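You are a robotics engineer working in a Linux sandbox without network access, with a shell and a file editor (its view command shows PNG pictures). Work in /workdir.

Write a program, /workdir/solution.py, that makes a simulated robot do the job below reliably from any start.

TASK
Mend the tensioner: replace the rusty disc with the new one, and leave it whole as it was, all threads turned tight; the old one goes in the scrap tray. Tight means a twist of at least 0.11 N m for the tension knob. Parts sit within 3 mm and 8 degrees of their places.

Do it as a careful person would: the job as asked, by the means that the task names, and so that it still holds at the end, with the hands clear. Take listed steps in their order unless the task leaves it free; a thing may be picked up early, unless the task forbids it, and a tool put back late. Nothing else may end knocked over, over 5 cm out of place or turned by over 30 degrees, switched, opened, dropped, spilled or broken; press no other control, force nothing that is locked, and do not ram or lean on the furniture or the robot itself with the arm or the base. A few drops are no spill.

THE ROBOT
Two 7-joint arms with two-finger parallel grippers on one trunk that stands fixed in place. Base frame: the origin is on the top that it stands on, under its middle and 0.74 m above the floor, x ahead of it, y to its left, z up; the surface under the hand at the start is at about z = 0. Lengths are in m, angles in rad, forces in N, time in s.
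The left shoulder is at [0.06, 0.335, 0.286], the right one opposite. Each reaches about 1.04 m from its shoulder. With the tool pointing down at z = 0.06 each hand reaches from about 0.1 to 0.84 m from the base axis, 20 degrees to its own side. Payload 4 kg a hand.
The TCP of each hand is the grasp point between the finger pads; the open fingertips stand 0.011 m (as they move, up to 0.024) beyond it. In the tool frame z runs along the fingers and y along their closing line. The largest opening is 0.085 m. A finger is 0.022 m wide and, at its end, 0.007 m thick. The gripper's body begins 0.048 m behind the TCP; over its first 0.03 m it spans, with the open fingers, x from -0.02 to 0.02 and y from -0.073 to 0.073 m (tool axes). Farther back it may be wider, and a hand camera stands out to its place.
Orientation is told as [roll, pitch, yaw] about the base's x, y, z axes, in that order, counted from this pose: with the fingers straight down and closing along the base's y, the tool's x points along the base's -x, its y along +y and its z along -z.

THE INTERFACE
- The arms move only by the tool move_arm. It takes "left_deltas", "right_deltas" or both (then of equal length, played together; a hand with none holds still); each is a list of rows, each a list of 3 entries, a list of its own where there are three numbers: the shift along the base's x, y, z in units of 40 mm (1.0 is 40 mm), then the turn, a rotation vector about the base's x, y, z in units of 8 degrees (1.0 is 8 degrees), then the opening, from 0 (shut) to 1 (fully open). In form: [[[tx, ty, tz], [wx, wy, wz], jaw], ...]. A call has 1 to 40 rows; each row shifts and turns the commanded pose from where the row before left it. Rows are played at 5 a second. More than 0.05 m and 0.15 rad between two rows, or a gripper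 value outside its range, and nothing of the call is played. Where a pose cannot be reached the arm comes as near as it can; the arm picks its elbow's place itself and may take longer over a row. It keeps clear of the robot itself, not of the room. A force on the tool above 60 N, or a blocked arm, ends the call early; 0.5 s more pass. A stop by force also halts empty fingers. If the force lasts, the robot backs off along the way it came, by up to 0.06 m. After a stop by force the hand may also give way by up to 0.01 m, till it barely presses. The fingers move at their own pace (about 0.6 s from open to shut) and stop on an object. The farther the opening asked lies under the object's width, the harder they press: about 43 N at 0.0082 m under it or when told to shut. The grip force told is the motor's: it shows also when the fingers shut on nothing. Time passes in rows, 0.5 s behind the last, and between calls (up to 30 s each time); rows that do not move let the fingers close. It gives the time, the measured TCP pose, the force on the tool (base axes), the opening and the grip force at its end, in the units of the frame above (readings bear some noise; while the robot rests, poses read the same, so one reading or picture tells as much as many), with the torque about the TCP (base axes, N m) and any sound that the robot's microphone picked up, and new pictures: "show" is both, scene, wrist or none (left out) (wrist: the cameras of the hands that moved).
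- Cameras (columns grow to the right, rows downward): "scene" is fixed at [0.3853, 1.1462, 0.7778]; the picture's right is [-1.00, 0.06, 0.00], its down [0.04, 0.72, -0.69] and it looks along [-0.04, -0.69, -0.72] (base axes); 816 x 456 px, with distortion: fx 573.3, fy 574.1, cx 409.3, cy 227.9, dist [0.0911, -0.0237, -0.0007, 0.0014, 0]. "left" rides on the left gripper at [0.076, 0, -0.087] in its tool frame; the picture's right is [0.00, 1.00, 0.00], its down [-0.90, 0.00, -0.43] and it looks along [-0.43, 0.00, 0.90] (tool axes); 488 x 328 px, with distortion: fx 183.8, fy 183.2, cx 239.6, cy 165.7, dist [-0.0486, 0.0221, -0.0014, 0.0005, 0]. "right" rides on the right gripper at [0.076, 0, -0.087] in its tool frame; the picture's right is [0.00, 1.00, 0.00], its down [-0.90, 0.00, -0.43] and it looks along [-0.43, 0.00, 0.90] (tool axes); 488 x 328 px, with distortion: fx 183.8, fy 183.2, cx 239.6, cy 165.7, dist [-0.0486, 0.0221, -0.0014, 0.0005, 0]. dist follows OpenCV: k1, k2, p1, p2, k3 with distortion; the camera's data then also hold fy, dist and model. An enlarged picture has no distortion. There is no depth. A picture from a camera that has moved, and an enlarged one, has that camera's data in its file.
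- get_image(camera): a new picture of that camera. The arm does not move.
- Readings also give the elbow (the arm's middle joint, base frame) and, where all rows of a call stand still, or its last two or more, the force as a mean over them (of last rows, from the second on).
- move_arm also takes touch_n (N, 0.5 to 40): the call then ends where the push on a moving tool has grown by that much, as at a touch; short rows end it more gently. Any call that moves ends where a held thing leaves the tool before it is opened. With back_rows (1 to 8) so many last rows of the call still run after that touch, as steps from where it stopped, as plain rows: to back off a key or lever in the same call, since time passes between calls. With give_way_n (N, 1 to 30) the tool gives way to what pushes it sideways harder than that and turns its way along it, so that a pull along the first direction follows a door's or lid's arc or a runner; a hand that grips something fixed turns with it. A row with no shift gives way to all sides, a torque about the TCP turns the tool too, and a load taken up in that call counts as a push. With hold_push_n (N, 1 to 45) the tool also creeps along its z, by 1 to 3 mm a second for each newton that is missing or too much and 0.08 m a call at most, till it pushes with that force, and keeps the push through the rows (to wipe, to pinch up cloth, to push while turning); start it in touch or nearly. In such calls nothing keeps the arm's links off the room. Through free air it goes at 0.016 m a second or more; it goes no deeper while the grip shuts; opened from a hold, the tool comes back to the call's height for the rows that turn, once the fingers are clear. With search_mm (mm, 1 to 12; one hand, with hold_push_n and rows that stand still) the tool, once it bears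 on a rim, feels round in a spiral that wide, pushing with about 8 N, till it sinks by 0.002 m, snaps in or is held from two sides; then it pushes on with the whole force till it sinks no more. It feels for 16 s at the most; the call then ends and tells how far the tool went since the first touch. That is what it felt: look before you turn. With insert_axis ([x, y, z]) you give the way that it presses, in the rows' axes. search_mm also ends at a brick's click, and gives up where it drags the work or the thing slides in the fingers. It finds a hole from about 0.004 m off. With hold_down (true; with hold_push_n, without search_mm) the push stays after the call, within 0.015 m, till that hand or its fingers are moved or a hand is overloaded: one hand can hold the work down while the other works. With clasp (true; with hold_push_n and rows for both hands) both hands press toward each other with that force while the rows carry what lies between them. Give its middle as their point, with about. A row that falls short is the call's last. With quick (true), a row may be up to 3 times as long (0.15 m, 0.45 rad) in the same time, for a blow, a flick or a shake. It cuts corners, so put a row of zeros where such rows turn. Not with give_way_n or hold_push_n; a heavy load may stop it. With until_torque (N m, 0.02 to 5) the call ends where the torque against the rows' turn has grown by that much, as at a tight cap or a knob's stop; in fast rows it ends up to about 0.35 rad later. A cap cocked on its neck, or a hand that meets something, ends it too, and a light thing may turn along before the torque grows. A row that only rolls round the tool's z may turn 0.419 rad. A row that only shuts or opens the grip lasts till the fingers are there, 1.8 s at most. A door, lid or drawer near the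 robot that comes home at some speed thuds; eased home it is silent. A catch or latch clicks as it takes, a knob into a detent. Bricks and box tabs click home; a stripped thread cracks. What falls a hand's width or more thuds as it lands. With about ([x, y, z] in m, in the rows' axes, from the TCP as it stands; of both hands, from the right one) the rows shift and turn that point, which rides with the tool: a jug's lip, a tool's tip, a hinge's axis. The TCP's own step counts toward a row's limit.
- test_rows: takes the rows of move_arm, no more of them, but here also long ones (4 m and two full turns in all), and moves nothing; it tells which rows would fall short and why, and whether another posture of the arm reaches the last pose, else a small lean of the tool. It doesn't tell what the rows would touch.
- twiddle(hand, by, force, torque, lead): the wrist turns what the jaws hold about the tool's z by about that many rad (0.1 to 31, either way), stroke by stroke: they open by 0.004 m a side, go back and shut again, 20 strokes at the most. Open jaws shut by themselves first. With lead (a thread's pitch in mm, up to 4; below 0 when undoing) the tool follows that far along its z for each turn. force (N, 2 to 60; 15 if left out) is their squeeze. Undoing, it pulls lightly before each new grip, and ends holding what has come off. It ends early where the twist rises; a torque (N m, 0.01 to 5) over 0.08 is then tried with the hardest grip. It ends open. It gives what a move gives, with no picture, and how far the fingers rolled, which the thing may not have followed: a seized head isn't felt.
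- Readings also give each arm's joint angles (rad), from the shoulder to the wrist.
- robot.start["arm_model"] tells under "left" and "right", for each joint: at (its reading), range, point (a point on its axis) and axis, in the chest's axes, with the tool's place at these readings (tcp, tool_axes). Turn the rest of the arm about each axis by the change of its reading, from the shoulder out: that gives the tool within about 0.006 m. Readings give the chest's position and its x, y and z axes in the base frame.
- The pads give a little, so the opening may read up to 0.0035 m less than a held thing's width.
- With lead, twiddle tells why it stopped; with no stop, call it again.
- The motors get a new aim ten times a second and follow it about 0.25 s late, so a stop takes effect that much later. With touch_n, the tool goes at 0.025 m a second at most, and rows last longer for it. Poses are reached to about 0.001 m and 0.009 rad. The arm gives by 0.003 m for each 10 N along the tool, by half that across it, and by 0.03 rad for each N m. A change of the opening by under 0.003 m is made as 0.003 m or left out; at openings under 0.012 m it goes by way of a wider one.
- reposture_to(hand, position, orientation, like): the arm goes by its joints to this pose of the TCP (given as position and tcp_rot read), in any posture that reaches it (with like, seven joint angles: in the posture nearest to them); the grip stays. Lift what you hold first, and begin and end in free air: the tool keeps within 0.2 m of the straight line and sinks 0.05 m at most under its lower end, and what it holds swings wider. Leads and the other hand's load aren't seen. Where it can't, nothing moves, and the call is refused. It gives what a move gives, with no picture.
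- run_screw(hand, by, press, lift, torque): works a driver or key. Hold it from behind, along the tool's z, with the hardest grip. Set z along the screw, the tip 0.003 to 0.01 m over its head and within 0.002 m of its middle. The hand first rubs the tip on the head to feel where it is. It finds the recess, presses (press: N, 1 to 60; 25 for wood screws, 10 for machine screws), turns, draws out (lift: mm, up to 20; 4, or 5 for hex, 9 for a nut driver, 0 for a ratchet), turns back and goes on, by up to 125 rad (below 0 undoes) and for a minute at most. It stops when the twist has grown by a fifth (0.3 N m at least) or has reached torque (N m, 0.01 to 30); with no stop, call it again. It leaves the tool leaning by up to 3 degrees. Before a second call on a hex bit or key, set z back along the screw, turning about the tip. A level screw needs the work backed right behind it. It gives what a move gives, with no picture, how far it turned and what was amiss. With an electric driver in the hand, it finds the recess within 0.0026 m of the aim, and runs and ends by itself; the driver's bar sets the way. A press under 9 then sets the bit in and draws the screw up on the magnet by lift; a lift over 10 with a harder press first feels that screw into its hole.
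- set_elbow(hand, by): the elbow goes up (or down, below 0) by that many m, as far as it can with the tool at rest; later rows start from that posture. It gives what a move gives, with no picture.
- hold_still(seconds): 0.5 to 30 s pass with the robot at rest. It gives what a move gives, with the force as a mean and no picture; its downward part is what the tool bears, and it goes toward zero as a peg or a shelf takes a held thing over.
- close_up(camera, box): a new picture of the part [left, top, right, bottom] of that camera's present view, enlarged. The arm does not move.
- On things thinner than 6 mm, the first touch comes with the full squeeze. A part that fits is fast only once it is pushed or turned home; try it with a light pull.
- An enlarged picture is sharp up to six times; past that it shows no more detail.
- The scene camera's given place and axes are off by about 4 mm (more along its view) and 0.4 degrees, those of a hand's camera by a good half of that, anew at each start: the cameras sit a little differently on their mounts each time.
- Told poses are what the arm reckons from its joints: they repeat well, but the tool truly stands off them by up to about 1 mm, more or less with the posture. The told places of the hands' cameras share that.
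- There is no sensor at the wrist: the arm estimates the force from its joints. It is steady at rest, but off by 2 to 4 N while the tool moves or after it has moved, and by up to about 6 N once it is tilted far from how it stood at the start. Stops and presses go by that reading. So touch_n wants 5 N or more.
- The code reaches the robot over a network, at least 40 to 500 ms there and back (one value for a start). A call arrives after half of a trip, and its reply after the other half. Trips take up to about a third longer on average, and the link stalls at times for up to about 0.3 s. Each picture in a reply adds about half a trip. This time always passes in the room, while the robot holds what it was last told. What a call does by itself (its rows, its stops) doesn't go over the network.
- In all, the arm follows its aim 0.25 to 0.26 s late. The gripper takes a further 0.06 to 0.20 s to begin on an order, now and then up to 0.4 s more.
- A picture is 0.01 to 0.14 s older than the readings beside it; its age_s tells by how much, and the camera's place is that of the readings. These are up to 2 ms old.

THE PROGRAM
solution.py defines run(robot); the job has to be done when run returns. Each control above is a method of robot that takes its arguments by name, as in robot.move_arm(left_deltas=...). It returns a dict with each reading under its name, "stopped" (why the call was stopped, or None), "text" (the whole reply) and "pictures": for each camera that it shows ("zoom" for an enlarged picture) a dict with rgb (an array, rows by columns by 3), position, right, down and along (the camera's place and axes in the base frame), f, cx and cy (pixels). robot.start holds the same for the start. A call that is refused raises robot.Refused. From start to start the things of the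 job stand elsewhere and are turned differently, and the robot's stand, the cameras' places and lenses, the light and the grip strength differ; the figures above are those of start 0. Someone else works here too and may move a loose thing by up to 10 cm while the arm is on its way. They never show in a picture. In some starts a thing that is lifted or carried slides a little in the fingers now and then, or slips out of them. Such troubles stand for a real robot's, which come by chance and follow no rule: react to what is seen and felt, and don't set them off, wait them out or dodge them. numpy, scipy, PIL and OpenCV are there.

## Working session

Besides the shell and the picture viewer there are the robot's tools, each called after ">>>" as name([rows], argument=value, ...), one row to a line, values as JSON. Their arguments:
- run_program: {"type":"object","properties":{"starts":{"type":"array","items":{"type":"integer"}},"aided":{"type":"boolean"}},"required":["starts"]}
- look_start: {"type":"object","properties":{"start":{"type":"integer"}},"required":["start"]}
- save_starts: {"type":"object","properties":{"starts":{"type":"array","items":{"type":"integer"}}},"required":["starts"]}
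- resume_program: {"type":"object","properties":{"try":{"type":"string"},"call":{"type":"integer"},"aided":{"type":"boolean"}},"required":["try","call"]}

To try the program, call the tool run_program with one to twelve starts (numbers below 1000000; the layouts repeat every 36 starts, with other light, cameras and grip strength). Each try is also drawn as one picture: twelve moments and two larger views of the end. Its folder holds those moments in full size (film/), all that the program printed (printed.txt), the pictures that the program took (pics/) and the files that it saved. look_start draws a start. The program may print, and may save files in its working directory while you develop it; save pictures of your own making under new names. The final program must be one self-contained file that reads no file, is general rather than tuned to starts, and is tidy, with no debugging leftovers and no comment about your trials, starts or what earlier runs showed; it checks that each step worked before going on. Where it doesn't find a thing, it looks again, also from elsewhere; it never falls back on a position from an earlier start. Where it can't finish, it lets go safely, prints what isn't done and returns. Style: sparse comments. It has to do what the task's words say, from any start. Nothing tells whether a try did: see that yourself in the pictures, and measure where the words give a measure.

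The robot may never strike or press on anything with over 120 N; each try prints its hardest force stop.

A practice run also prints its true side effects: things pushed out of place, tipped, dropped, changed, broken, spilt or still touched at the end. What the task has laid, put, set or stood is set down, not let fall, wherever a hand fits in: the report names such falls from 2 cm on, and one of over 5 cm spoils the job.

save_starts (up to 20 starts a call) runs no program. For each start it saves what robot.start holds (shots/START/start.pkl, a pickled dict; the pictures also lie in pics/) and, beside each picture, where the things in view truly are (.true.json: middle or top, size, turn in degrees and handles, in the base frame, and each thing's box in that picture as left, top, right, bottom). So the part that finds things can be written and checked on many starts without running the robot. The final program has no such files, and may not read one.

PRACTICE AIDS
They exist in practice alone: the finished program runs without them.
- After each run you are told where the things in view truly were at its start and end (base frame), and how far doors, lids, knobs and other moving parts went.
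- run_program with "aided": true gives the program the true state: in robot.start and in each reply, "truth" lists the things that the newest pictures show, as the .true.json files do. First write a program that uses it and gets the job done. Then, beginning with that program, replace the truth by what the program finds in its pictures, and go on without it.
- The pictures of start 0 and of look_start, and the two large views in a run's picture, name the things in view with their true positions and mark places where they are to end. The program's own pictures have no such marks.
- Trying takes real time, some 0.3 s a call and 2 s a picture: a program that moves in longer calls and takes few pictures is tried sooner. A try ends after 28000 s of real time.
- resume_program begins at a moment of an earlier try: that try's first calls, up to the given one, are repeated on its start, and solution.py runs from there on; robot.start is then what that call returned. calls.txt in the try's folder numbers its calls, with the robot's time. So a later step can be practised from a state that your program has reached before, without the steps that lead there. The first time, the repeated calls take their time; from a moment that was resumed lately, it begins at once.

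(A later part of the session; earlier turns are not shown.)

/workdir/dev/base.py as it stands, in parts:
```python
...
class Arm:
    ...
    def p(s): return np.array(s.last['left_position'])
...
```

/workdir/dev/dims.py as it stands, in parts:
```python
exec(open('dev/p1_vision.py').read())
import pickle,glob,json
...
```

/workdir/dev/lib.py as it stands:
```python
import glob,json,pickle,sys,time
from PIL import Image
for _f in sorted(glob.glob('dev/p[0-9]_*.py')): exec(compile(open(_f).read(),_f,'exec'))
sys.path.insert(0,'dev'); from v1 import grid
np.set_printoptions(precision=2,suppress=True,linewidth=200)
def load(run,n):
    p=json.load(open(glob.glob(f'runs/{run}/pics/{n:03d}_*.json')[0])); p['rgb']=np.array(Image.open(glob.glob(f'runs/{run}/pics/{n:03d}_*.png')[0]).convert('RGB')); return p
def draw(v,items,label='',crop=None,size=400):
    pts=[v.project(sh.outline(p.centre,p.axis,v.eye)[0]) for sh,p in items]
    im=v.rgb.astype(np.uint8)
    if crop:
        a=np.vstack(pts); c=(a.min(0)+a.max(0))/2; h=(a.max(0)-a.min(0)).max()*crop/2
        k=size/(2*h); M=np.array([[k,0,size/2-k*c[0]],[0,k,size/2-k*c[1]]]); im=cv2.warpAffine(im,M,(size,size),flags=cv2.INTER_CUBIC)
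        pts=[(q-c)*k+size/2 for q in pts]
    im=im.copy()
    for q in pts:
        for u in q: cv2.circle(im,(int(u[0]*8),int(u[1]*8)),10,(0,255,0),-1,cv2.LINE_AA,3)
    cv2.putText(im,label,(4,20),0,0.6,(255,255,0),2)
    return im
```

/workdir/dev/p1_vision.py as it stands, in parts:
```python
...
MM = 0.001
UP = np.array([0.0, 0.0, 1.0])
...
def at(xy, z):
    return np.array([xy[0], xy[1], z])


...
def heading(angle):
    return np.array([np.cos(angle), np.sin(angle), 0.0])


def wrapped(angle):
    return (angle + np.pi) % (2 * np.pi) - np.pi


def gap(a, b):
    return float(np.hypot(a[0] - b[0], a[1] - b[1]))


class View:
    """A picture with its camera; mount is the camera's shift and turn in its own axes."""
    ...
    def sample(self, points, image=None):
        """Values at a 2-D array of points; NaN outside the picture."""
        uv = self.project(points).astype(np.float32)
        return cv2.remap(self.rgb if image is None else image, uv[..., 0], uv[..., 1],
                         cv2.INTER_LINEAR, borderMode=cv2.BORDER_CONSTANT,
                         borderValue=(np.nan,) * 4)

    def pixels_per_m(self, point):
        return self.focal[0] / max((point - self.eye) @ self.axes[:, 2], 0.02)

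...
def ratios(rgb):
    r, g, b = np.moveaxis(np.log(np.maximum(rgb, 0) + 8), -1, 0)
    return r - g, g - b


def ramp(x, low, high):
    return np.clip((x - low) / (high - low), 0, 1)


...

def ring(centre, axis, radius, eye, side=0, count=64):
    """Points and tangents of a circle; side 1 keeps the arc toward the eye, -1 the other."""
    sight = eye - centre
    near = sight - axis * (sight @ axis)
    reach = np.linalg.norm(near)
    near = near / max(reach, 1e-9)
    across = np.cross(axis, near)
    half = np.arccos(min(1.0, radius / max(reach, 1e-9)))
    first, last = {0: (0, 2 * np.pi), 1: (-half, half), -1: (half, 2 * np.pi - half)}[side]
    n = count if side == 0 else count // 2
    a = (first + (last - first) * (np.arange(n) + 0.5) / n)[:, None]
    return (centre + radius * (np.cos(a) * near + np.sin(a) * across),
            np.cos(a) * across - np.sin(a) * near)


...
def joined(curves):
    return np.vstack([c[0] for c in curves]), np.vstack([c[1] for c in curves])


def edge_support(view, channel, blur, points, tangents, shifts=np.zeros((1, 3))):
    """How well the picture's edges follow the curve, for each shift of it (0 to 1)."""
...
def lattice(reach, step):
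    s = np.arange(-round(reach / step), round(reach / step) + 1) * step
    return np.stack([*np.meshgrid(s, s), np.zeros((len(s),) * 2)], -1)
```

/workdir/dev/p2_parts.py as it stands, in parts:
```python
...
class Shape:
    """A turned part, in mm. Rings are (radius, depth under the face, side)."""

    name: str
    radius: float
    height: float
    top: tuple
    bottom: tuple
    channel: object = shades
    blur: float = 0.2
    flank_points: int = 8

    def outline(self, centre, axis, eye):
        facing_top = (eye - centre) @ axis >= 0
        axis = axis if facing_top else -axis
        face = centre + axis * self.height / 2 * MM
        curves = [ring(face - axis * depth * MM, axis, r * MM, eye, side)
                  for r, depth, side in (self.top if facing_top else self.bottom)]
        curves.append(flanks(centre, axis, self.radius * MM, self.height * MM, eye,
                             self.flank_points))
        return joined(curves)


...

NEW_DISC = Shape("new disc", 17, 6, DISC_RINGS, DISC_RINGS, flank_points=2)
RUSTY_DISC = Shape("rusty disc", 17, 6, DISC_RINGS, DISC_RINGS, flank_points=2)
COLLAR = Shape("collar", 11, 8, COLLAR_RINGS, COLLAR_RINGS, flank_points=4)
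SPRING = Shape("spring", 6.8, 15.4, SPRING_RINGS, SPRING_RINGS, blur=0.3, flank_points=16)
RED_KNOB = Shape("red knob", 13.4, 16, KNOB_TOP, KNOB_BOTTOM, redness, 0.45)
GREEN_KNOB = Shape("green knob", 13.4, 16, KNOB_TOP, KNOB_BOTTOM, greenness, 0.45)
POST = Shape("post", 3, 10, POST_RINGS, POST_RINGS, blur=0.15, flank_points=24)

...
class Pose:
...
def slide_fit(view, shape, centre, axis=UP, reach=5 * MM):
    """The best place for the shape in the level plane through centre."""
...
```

```bash
cd /workdir; cat > dev/p3_scene.py <<'E'


# Heights over the table top, and sizes
BOARD_TOP = 0.009
TRAY_FLOOR, TRAY_RIM = 0.013, 0.031
PEG_SHOULDER, PLATE_TOP = 0.021, 0.023
POST_TIP, KNOB_TOP_Z = 0.080, 0.086
SEATS = {"disc": 0.041, "collar": 0.047, "spring": 0.055, "knob": 0.070}
BOARD_SIZE, PLATE_SIZE, TRAY_SIZE = (0.48, 0.24), (0.15, 0.076), (0.098, 0.078)
POST_SPACING, POST_OFFSET = 0.080, 0.008


@dataclass
class Box:
    """A level rectangle."""

    centre: np.ndarray
    angle: float
    size: tuple

    @property
    def axes(self):
        return np.array([heading(self.angle), heading(self.angle + np.pi / 2)])

    def outside(self, points):
        """Distance from the edge, negative inside."""
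        d = np.abs((points - self.centre) @ self.axes.T) - np.array(self.size) / 2
        return np.linalg.norm(np.maximum(d, 0), axis=-1) + np.minimum(d.max(-1), 0)

    def edge(self, margin=0.0, count=16, span=1.0):
        half = np.array(self.size) / 2 + margin
        s = np.linspace(-span, span, count)[:, None]
        return joined([(self.centre + side * half[1 - i] * self.axes[1 - i] + s * half[i] * self.axes[i],
                        np.tile(self.axes[i], (count, 1))) for i in (0, 1) for side in (-1, 1)])

    def grid(self, step, margin=0.0):
        u, v = np.meshgrid(*[np.arange(-s / 2 - margin, s / 2 + margin, step) for s in self.size])
        return self.centre + np.stack([u, v], -1) @ self.axes


def raised(points, z):
    points = np.array(points, float)
    points[..., 2] = z
    return points


def colour_map(view, colour, points):
    return np.nan_to_num(colour(view.sample(points)))


def find_board(view, region):
    """The largest blue patch in the region, as a box around what shows of it."""
    step = 3 * MM
    grid = region.grid(step)
    mask = ndimage.binary_opening(colour_map(view, blueness, grid) > 0.5, iterations=2)
    labels, count = ndimage.label(mask)
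    if not count:
        return None
    patch = labels == 1 + np.bincount(labels.ravel())[1:].argmax()
    if patch.sum() * step ** 2 < 0.01:
        return None
    middle, size, degrees = cv2.minAreaRect(grid[patch][:, :2].astype(np.float32))
    angle = np.radians(degrees) + (np.pi / 2 if size[1] > size[0] else 0)
    return Box(at(middle, BOARD_TOP), angle, (max(size), min(size)))


def find_knobs(view, board):
    """Both knobs on their posts, or None."""
    step = 1.5 * MM
    grid = raised(board.grid(step, 0.03), KNOB_TOP_Z - 0.005)
    options = []
    for shape in (RED_KNOB, GREEN_KNOB):
        labels, count = ndimage.label(colour_map(view, shape.colour, grid) > 0.4)
        blobs = [grid[labels == i + 1] for i in range(count)]
        options.append([slide_fit(view, shape, at(b.mean(0), KNOB_TOP_Z - 0.008), reach=8 * MM)
                        for b in blobs if len(b) * step ** 2 > 150 * MM ** 2])
    pairs = [(a, b) for a in options[0] for b in options[1]
             if abs(gap(a.centre, b.centre) - POST_SPACING) < 0.01]
    if not pairs:
        return None
    return dict(zip((RED_KNOB, GREEN_KNOB), max(pairs, key=lambda p: p[0].score + p[1].score)))


def plate_under(red, green):
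    angle = np.arctan2(*(red - green)[1::-1])
    return Box(at((red + green) / 2 + POST_OFFSET * heading(angle + np.pi / 2), PLATE_TOP),
               angle, PLATE_SIZE)


def rim_rust(view, post):
    """The share of rust colour on the rim of the disc that sits on a post."""
    rim = ring(at(post, SEATS["disc"] + 0.006), UP, 16 * MM, view.eye, 1)[0]
    return float(colour_map(view, rustiness, rim[None]).mean())


def find_tray(view, region, plate):
    step = 3 * MM
    grid = raised(region.grid(step), TRAY_RIM)
    grey = colour_map(view, greyness, grid) * (plate.outside(grid) > 0)
    spots = grid[(ndimage.uniform_filter(grey, 15) > 0.6) & (plate.outside(grid) > 0.03)]
    if not len(spots):
        return None

    def best(centres, angles, blur):
        tried = []
        for angle in angles:
            rim = Box(centres[0], angle, TRAY_SIZE).edge(span=0.8)
            support = edge_support(view, shades, blur, *rim, centres - centres[0])
            tried.append((support.max(), Box(centres[support.argmax()], angle, TRAY_SIZE)))
        return max(tried, key=lambda t: t[0])

    _, tray = best(spots, np.radians(np.arange(0, 180, 4)), 2 * MM)
    support, tray = best(tray.centre + lattice(4 * MM, MM).reshape(-1, 3),
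                         tray.angle + np.radians(np.arange(-4, 5)), 1.2 * MM)
    return tray if support > 0.25 else None


def colour_share(view, shape, pose):
    """How much of the part's outline is filled with its own colour."""
    points = shape.outline(pose.centre, pose.axis, view.eye)[0]
    inner = pose.centre + 0.8 * (points - pose.centre)
    return float(colour_map(view, shape.colour, inner[None]).mean())


def resting_axes(shape):
    """The ways that a part may lie on a level top, each with its middle's height."""
    ways = [(UP, shape.height / 2 * MM)]
    if shape.height > shape.radius / 2:
        ways += [(heading(a), shape.radius * MM) for a in np.radians(np.arange(0, 180, 15))]
    return ways


def find_loose(view, shape, region, floor, allowed, count=3):
    """Likely poses of a loose part in the region, best first."""
    step = max(0.8 * MM, 1.2 / view.pixels_per_m(region.centre))
    grid = region.grid(step)
    grid[..., 2] = floor(grid)
    tint = ndimage.uniform_filter(colour_map(view, shape.colour, grid + shape.height / 2 * MM * UP),
                                  int(1.2 * shape.radius * MM / step) + 1)
    keep = (tint > 0.3) & allowed(grid)
    spots, tint = grid[keep], tint[keep]
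    if not len(spots):
        return []
    ways = resting_axes(shape)
    cells = np.unique(np.floor(spots[:, :2] / 0.03), axis=0, return_inverse=True)[1].ravel()
    scores = np.zeros((len(ways), len(spots)))
    for cell in range(cells.max() + 1):
        members = cells == cell
        middle = spots[members].mean(0)
        for row, (axis, rise) in zip(scores, ways):
            outline = shape.outline(middle + rise * UP, axis, view.eye)
            row[members] = edge_support(view, shape.channel, step, *outline, spots[members] - middle)
    merit = scores.max(0) + 0.15 * tint
    poses = []
    while len(poses) < count and merit.max() > 0.2:
        i = merit.argmax()
        axis, rise = ways[scores[:, i].argmax()]
        poses.append(Pose(spots[i] + rise * UP, axis, float(merit[i])))
        merit[np.linalg.norm(spots - spots[i], axis=1) < 0.02] = 0
    return poses
E
python3 - <<'E'
s=open('dev/p1_vision.py').read()
s=s.replace('''def ring(centre''','''def blueness(rgb):
    rg, gb = ratios(rgb)
    return ramp(-rg - gb, 0.08, 0.28) * ramp(-gb, 0.0, 0.06)


def rustiness(rgb):
    rg, gb = ratios(rgb)
    return ramp(rg, 0.25, 0.4) * ramp(gb, 0.08, 0.2) * ramp(rg - gb, -0.15, 0.0)


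def brassiness(rgb):
    rg, gb = ratios(rgb)
    return ramp(gb - rg, 0.25, 0.5) * ramp(rg, 0.0, 0.1)


def greyness(rgb):
    rg, gb = ratios(rgb)
    return ramp(rg + gb, -0.28, -0.15) * ramp(-np.abs(rg) - np.abs(gb), -0.52, -0.38)


def ring(centre''')
open('dev/p1_vision.py','w').write(s)
s=open('dev/p2_parts.py').read()
s=s.replace("    name: str\n    radius: float\n    height: float\n","    name: str\n    kind: str\n    radius: float\n    height: float\n    colour: object\n")
s=s.replace('"new disc", 17, 6,','"new disc", "disc", 17, 6, greyness,').replace('"rusty disc", 17, 6,','"rusty disc", "disc", 17, 6, rustiness,').replace('"collar", 11, 8,','"collar", "collar", 11, 8, brassiness,').replace('"spring", 6.8, 15.4,','"spring", "spring", 6.8, 15.4, greyness,').replace('"red knob", 13.4, 16,','"red knob", "knob", 13.4, 16, redness,').replace('"green knob", 13.4, 16,','"green knob", "knob", 13.4, 16, greenness,').replace('"post", 3, 10,','"post", "post", 3, 10, greyness,')
open('dev/p2_parts.py','w').write(s)
E
cat > dev/t4.py <<'E'
exec(open('dev/lib.py').read())
import os
REG=Box(np.array([0.4,0.5,BOARD_TOP]),0,(1.0,1.0))
o=[]
for i in sorted(int(d) for d in os.listdir('shots')):
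    s=pickle.load(open(f'shots/{i}/start.pkl','rb'))
    B=[t for t in json.load(open(f'shots/{i}/pics/000_left.true.json'))['things'] if t['name']=='repair board'][0]
    r=[find_board(View(s['pictures'][c]),REG) for c in ('left','scene')]
    o.append('%d:'%i+'/'.join('-' if b is None else '%.0f'%(1000*gap(b.centre,B['centre'])) for b in r))
print(' '.join(o))
for f in sorted(glob.glob('runs/009*/log.pkl')):
    L=pickle.load(open(f,'rb')); T=L[0]['truth']; g=lambda n:[t for t in T if t['name']==n]
    v=View(L[0]['zoom']); t=time.time()
    b=find_board(View(L[0]['rep']['pictures']['left']),REG); k=find_knobs(v,b); pl=plate_under(k[RED_KNOB].centre,k[GREEN_KNOB].centre)
    reg=Box(b.centre,b.angle,(0.56,0.32))
    tr=find_tray(v,reg,pl); nd=min(g('disc'),key=lambda t:t['centre'][2])
    ds=find_loose(v,NEW_DISC,reg,lambda p:PEG_SHOULDER,lambda p:(pl.outside(p)>0)&(tr.outside(p)>0))
    print(f[13:16],'B %.0f'%(1000*gap(b.centre,g('repair board')[0]['centre'])),np.array(b.size)*1000,'plate %.1f'%(1000*gap(pl.centre,g('tensioner plate')[0]['centre'])),'rust %.2f %.2f'%tuple(rim_rust(v,p.centre) for p in k.values()),'tray %.1f %.0f'%(1000*gap(tr.centre,g('scrap tray')[0]['centre']),np.degrees(wrapped(2*(tr.angle-np.radians(g('scrap tray')[0]['yaw']))))/2),'disc',['%.0f/%.2f'%(1000*gap(d.centre,nd['centre']),d.score) for d in ds],'%.1fs'%(time.time()-t))
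E
python3 dev/t4.py
```

```text
0:1/3 1:4/47 2:4/5 3:7/23 4:6/9 5:3/3 6:2/3 7:12/2 8:4/3 9:4/7 10:14/11 11:5/7 12:21/9 13:5/4 14:1/6 16:8/7 17:4/4 18:3/5 19:6/9 20:2/6 21:30/7 22:62/6 23:6/5 25:4/6 26:6/7 27:97/27 28:5/2 30:13/6 31:5/2 32:30/14 33:3/7 34:130/65 35:8/6 51:16/2
t1/ B 3 [474.27 235.47] plate 0.6 rust 0.89 0.00 tray 4.4 0 disc ['2/0.58', '20/0.25', '422/0.24'] 1.5s
t10 B 6 [472.98 233.99] plate 3.9 rust 0.84 0.00 tray 3.3 1 disc ['4/0.66', '364/0.32', '388/0.24'] 0.5s
t11 B 4 [477.36 236.42] plate 2.7 rust 0.65 0.00 tray 1.2 0 disc ['4/0.66', '231/0.28', '261/0.27'] 1.5s
t12 B 2 [472.32 234.83] plate 0.9 rust 0.77 0.00 tray 0.7 0 disc ['1/0.64', '385/0.25', '425/0.24'] 1.8s
t16 B 4 [470.4  233.59] plate 2.2 rust 0.85 0.00 tray 7.1 0 disc ['2/0.65', '349/0.34', '400/0.26'] 1.8s
t2/ B 4 [476.82 235.8 ] plate 1.7 rust 0.86 0.00 tray 0.7 0 disc ['2/0.65', '287/0.23', '386/0.22'] 0.8s
t21 B 3 [473.62 232.54] plate 2.1 rust 0.99 0.00 tray 3.3 0 disc ['1/0.59', '332/0.27', '20/0.24'] 0.7s
t3/ B 6 [471.37 231.7 ] plate 3.6 rust 1.00 0.00 tray 3.7 -0 disc ['4/0.65', '168/0.28', '150/0.26'] 0.8s
t34 B 3 [470.93 229.1 ] plate 3.6 rust 0.97 0.00 tray 4.2 0 disc ['3/0.59', '18/0.31', '73/0.23'] 1.3s
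t4/ B 1 [470.24 233.36] plate 0.0 rust 0.35 0.00 tray 4.2 0 disc ['2/0.66', '349/0.33', '384/0.27'] 2.1s
t6/ B 2 [471.65 233.36] plate 0.6 rust 0.98 0.00 tray 2.8 0 disc ['1/0.66', '383/0.25', '387/0.25'] 0.9s
t8/ B 5 [466.49 230.  ] plate 3.4 rust 0.96 0.00 tray 3.8 0 disc ['3/0.68', '244/0.27', '31/0.27'] 0.7s
```

```bash
cd /workdir; cat > dev/t5.py <<'E'
exec(open('dev/lib.py').read())
import os
o=[]
for i in sorted(int(d) for d in os.listdir('shots')):
    s=pickle.load(open(f'shots/{i}/start.pkl','rb'))
    B=[t for t in json.load(open(f'shots/{i}/pics/000_left.true.json'))['things'] if t['name']=='repair board'][0]
    b=Box(at(B['centre'],BOARD_TOP),np.radians(B['yaw']),BOARD_SIZE); v=View(s['pictures']['left'])
    c=v.sample(b.grid(0.004,-0.01)).reshape(-1,3); c=c[~np.isnan(c[:,0])]; rg,gb=ratios(c); k=(rg+gb<-0.1)&(c.sum(1)>90)
    G=b.grid(0.004,0.04); w=v.sample(G)[b.outside(G)>0.015]; w=w[~np.isnan(w[:,0])]; wr,wb=ratios(w); kw=(wr+wb>0.3)&(w.sum(1)>200)
    o.append([i,np.median(rg[k]),np.median(gb[k]),np.median(wr[kw]),np.median(wb[kw]),len(c)/6325])
o=np.array(o); print(o[np.argsort(o[:,1]+o[:,2])][[0,1,2,3,15,16,-4,-3,-2,-1]]); print(o.mean(0),o.std(0)); print(np.corrcoef(o[:,1:5].T)); print(o[o[:,0]==34])
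E
python3 dev/t5.py
```

```text
[[ 4.   -0.25 -0.26  0.1   0.24  1.  ]
 [ 7.   -0.2  -0.24  0.16  0.25  1.  ]
 [30.   -0.21 -0.22  0.12  0.24  0.74]
 [26.   -0.2  -0.23  0.16  0.27  1.  ]
 [17.   -0.17 -0.15  0.14  0.33  1.  ]
 [18.   -0.14 -0.18  0.19  0.3   1.  ]
 [21.   -0.12 -0.13  0.2   0.34  0.74]
 [25.   -0.12 -0.11  0.2   0.36  0.99]
 [34.   -0.11 -0.09  0.21  0.38  0.64]
 [27.   -0.09 -0.1   0.24  0.4   0.96]]
[18.03 -0.16 -0.17  0.18  0.31  0.89] [11.9   0.03  0.04  0.03  0.04  0.13]
[[1.   0.85 0.94 0.84]
 [0.85 1.   0.74 0.97]
 [0.94 0.74 1.   0.79]
 [0.84 0.97 0.79 1.  ]]
[[34.   -0.11 -0.09  0.21  0.38  0.64]]
```

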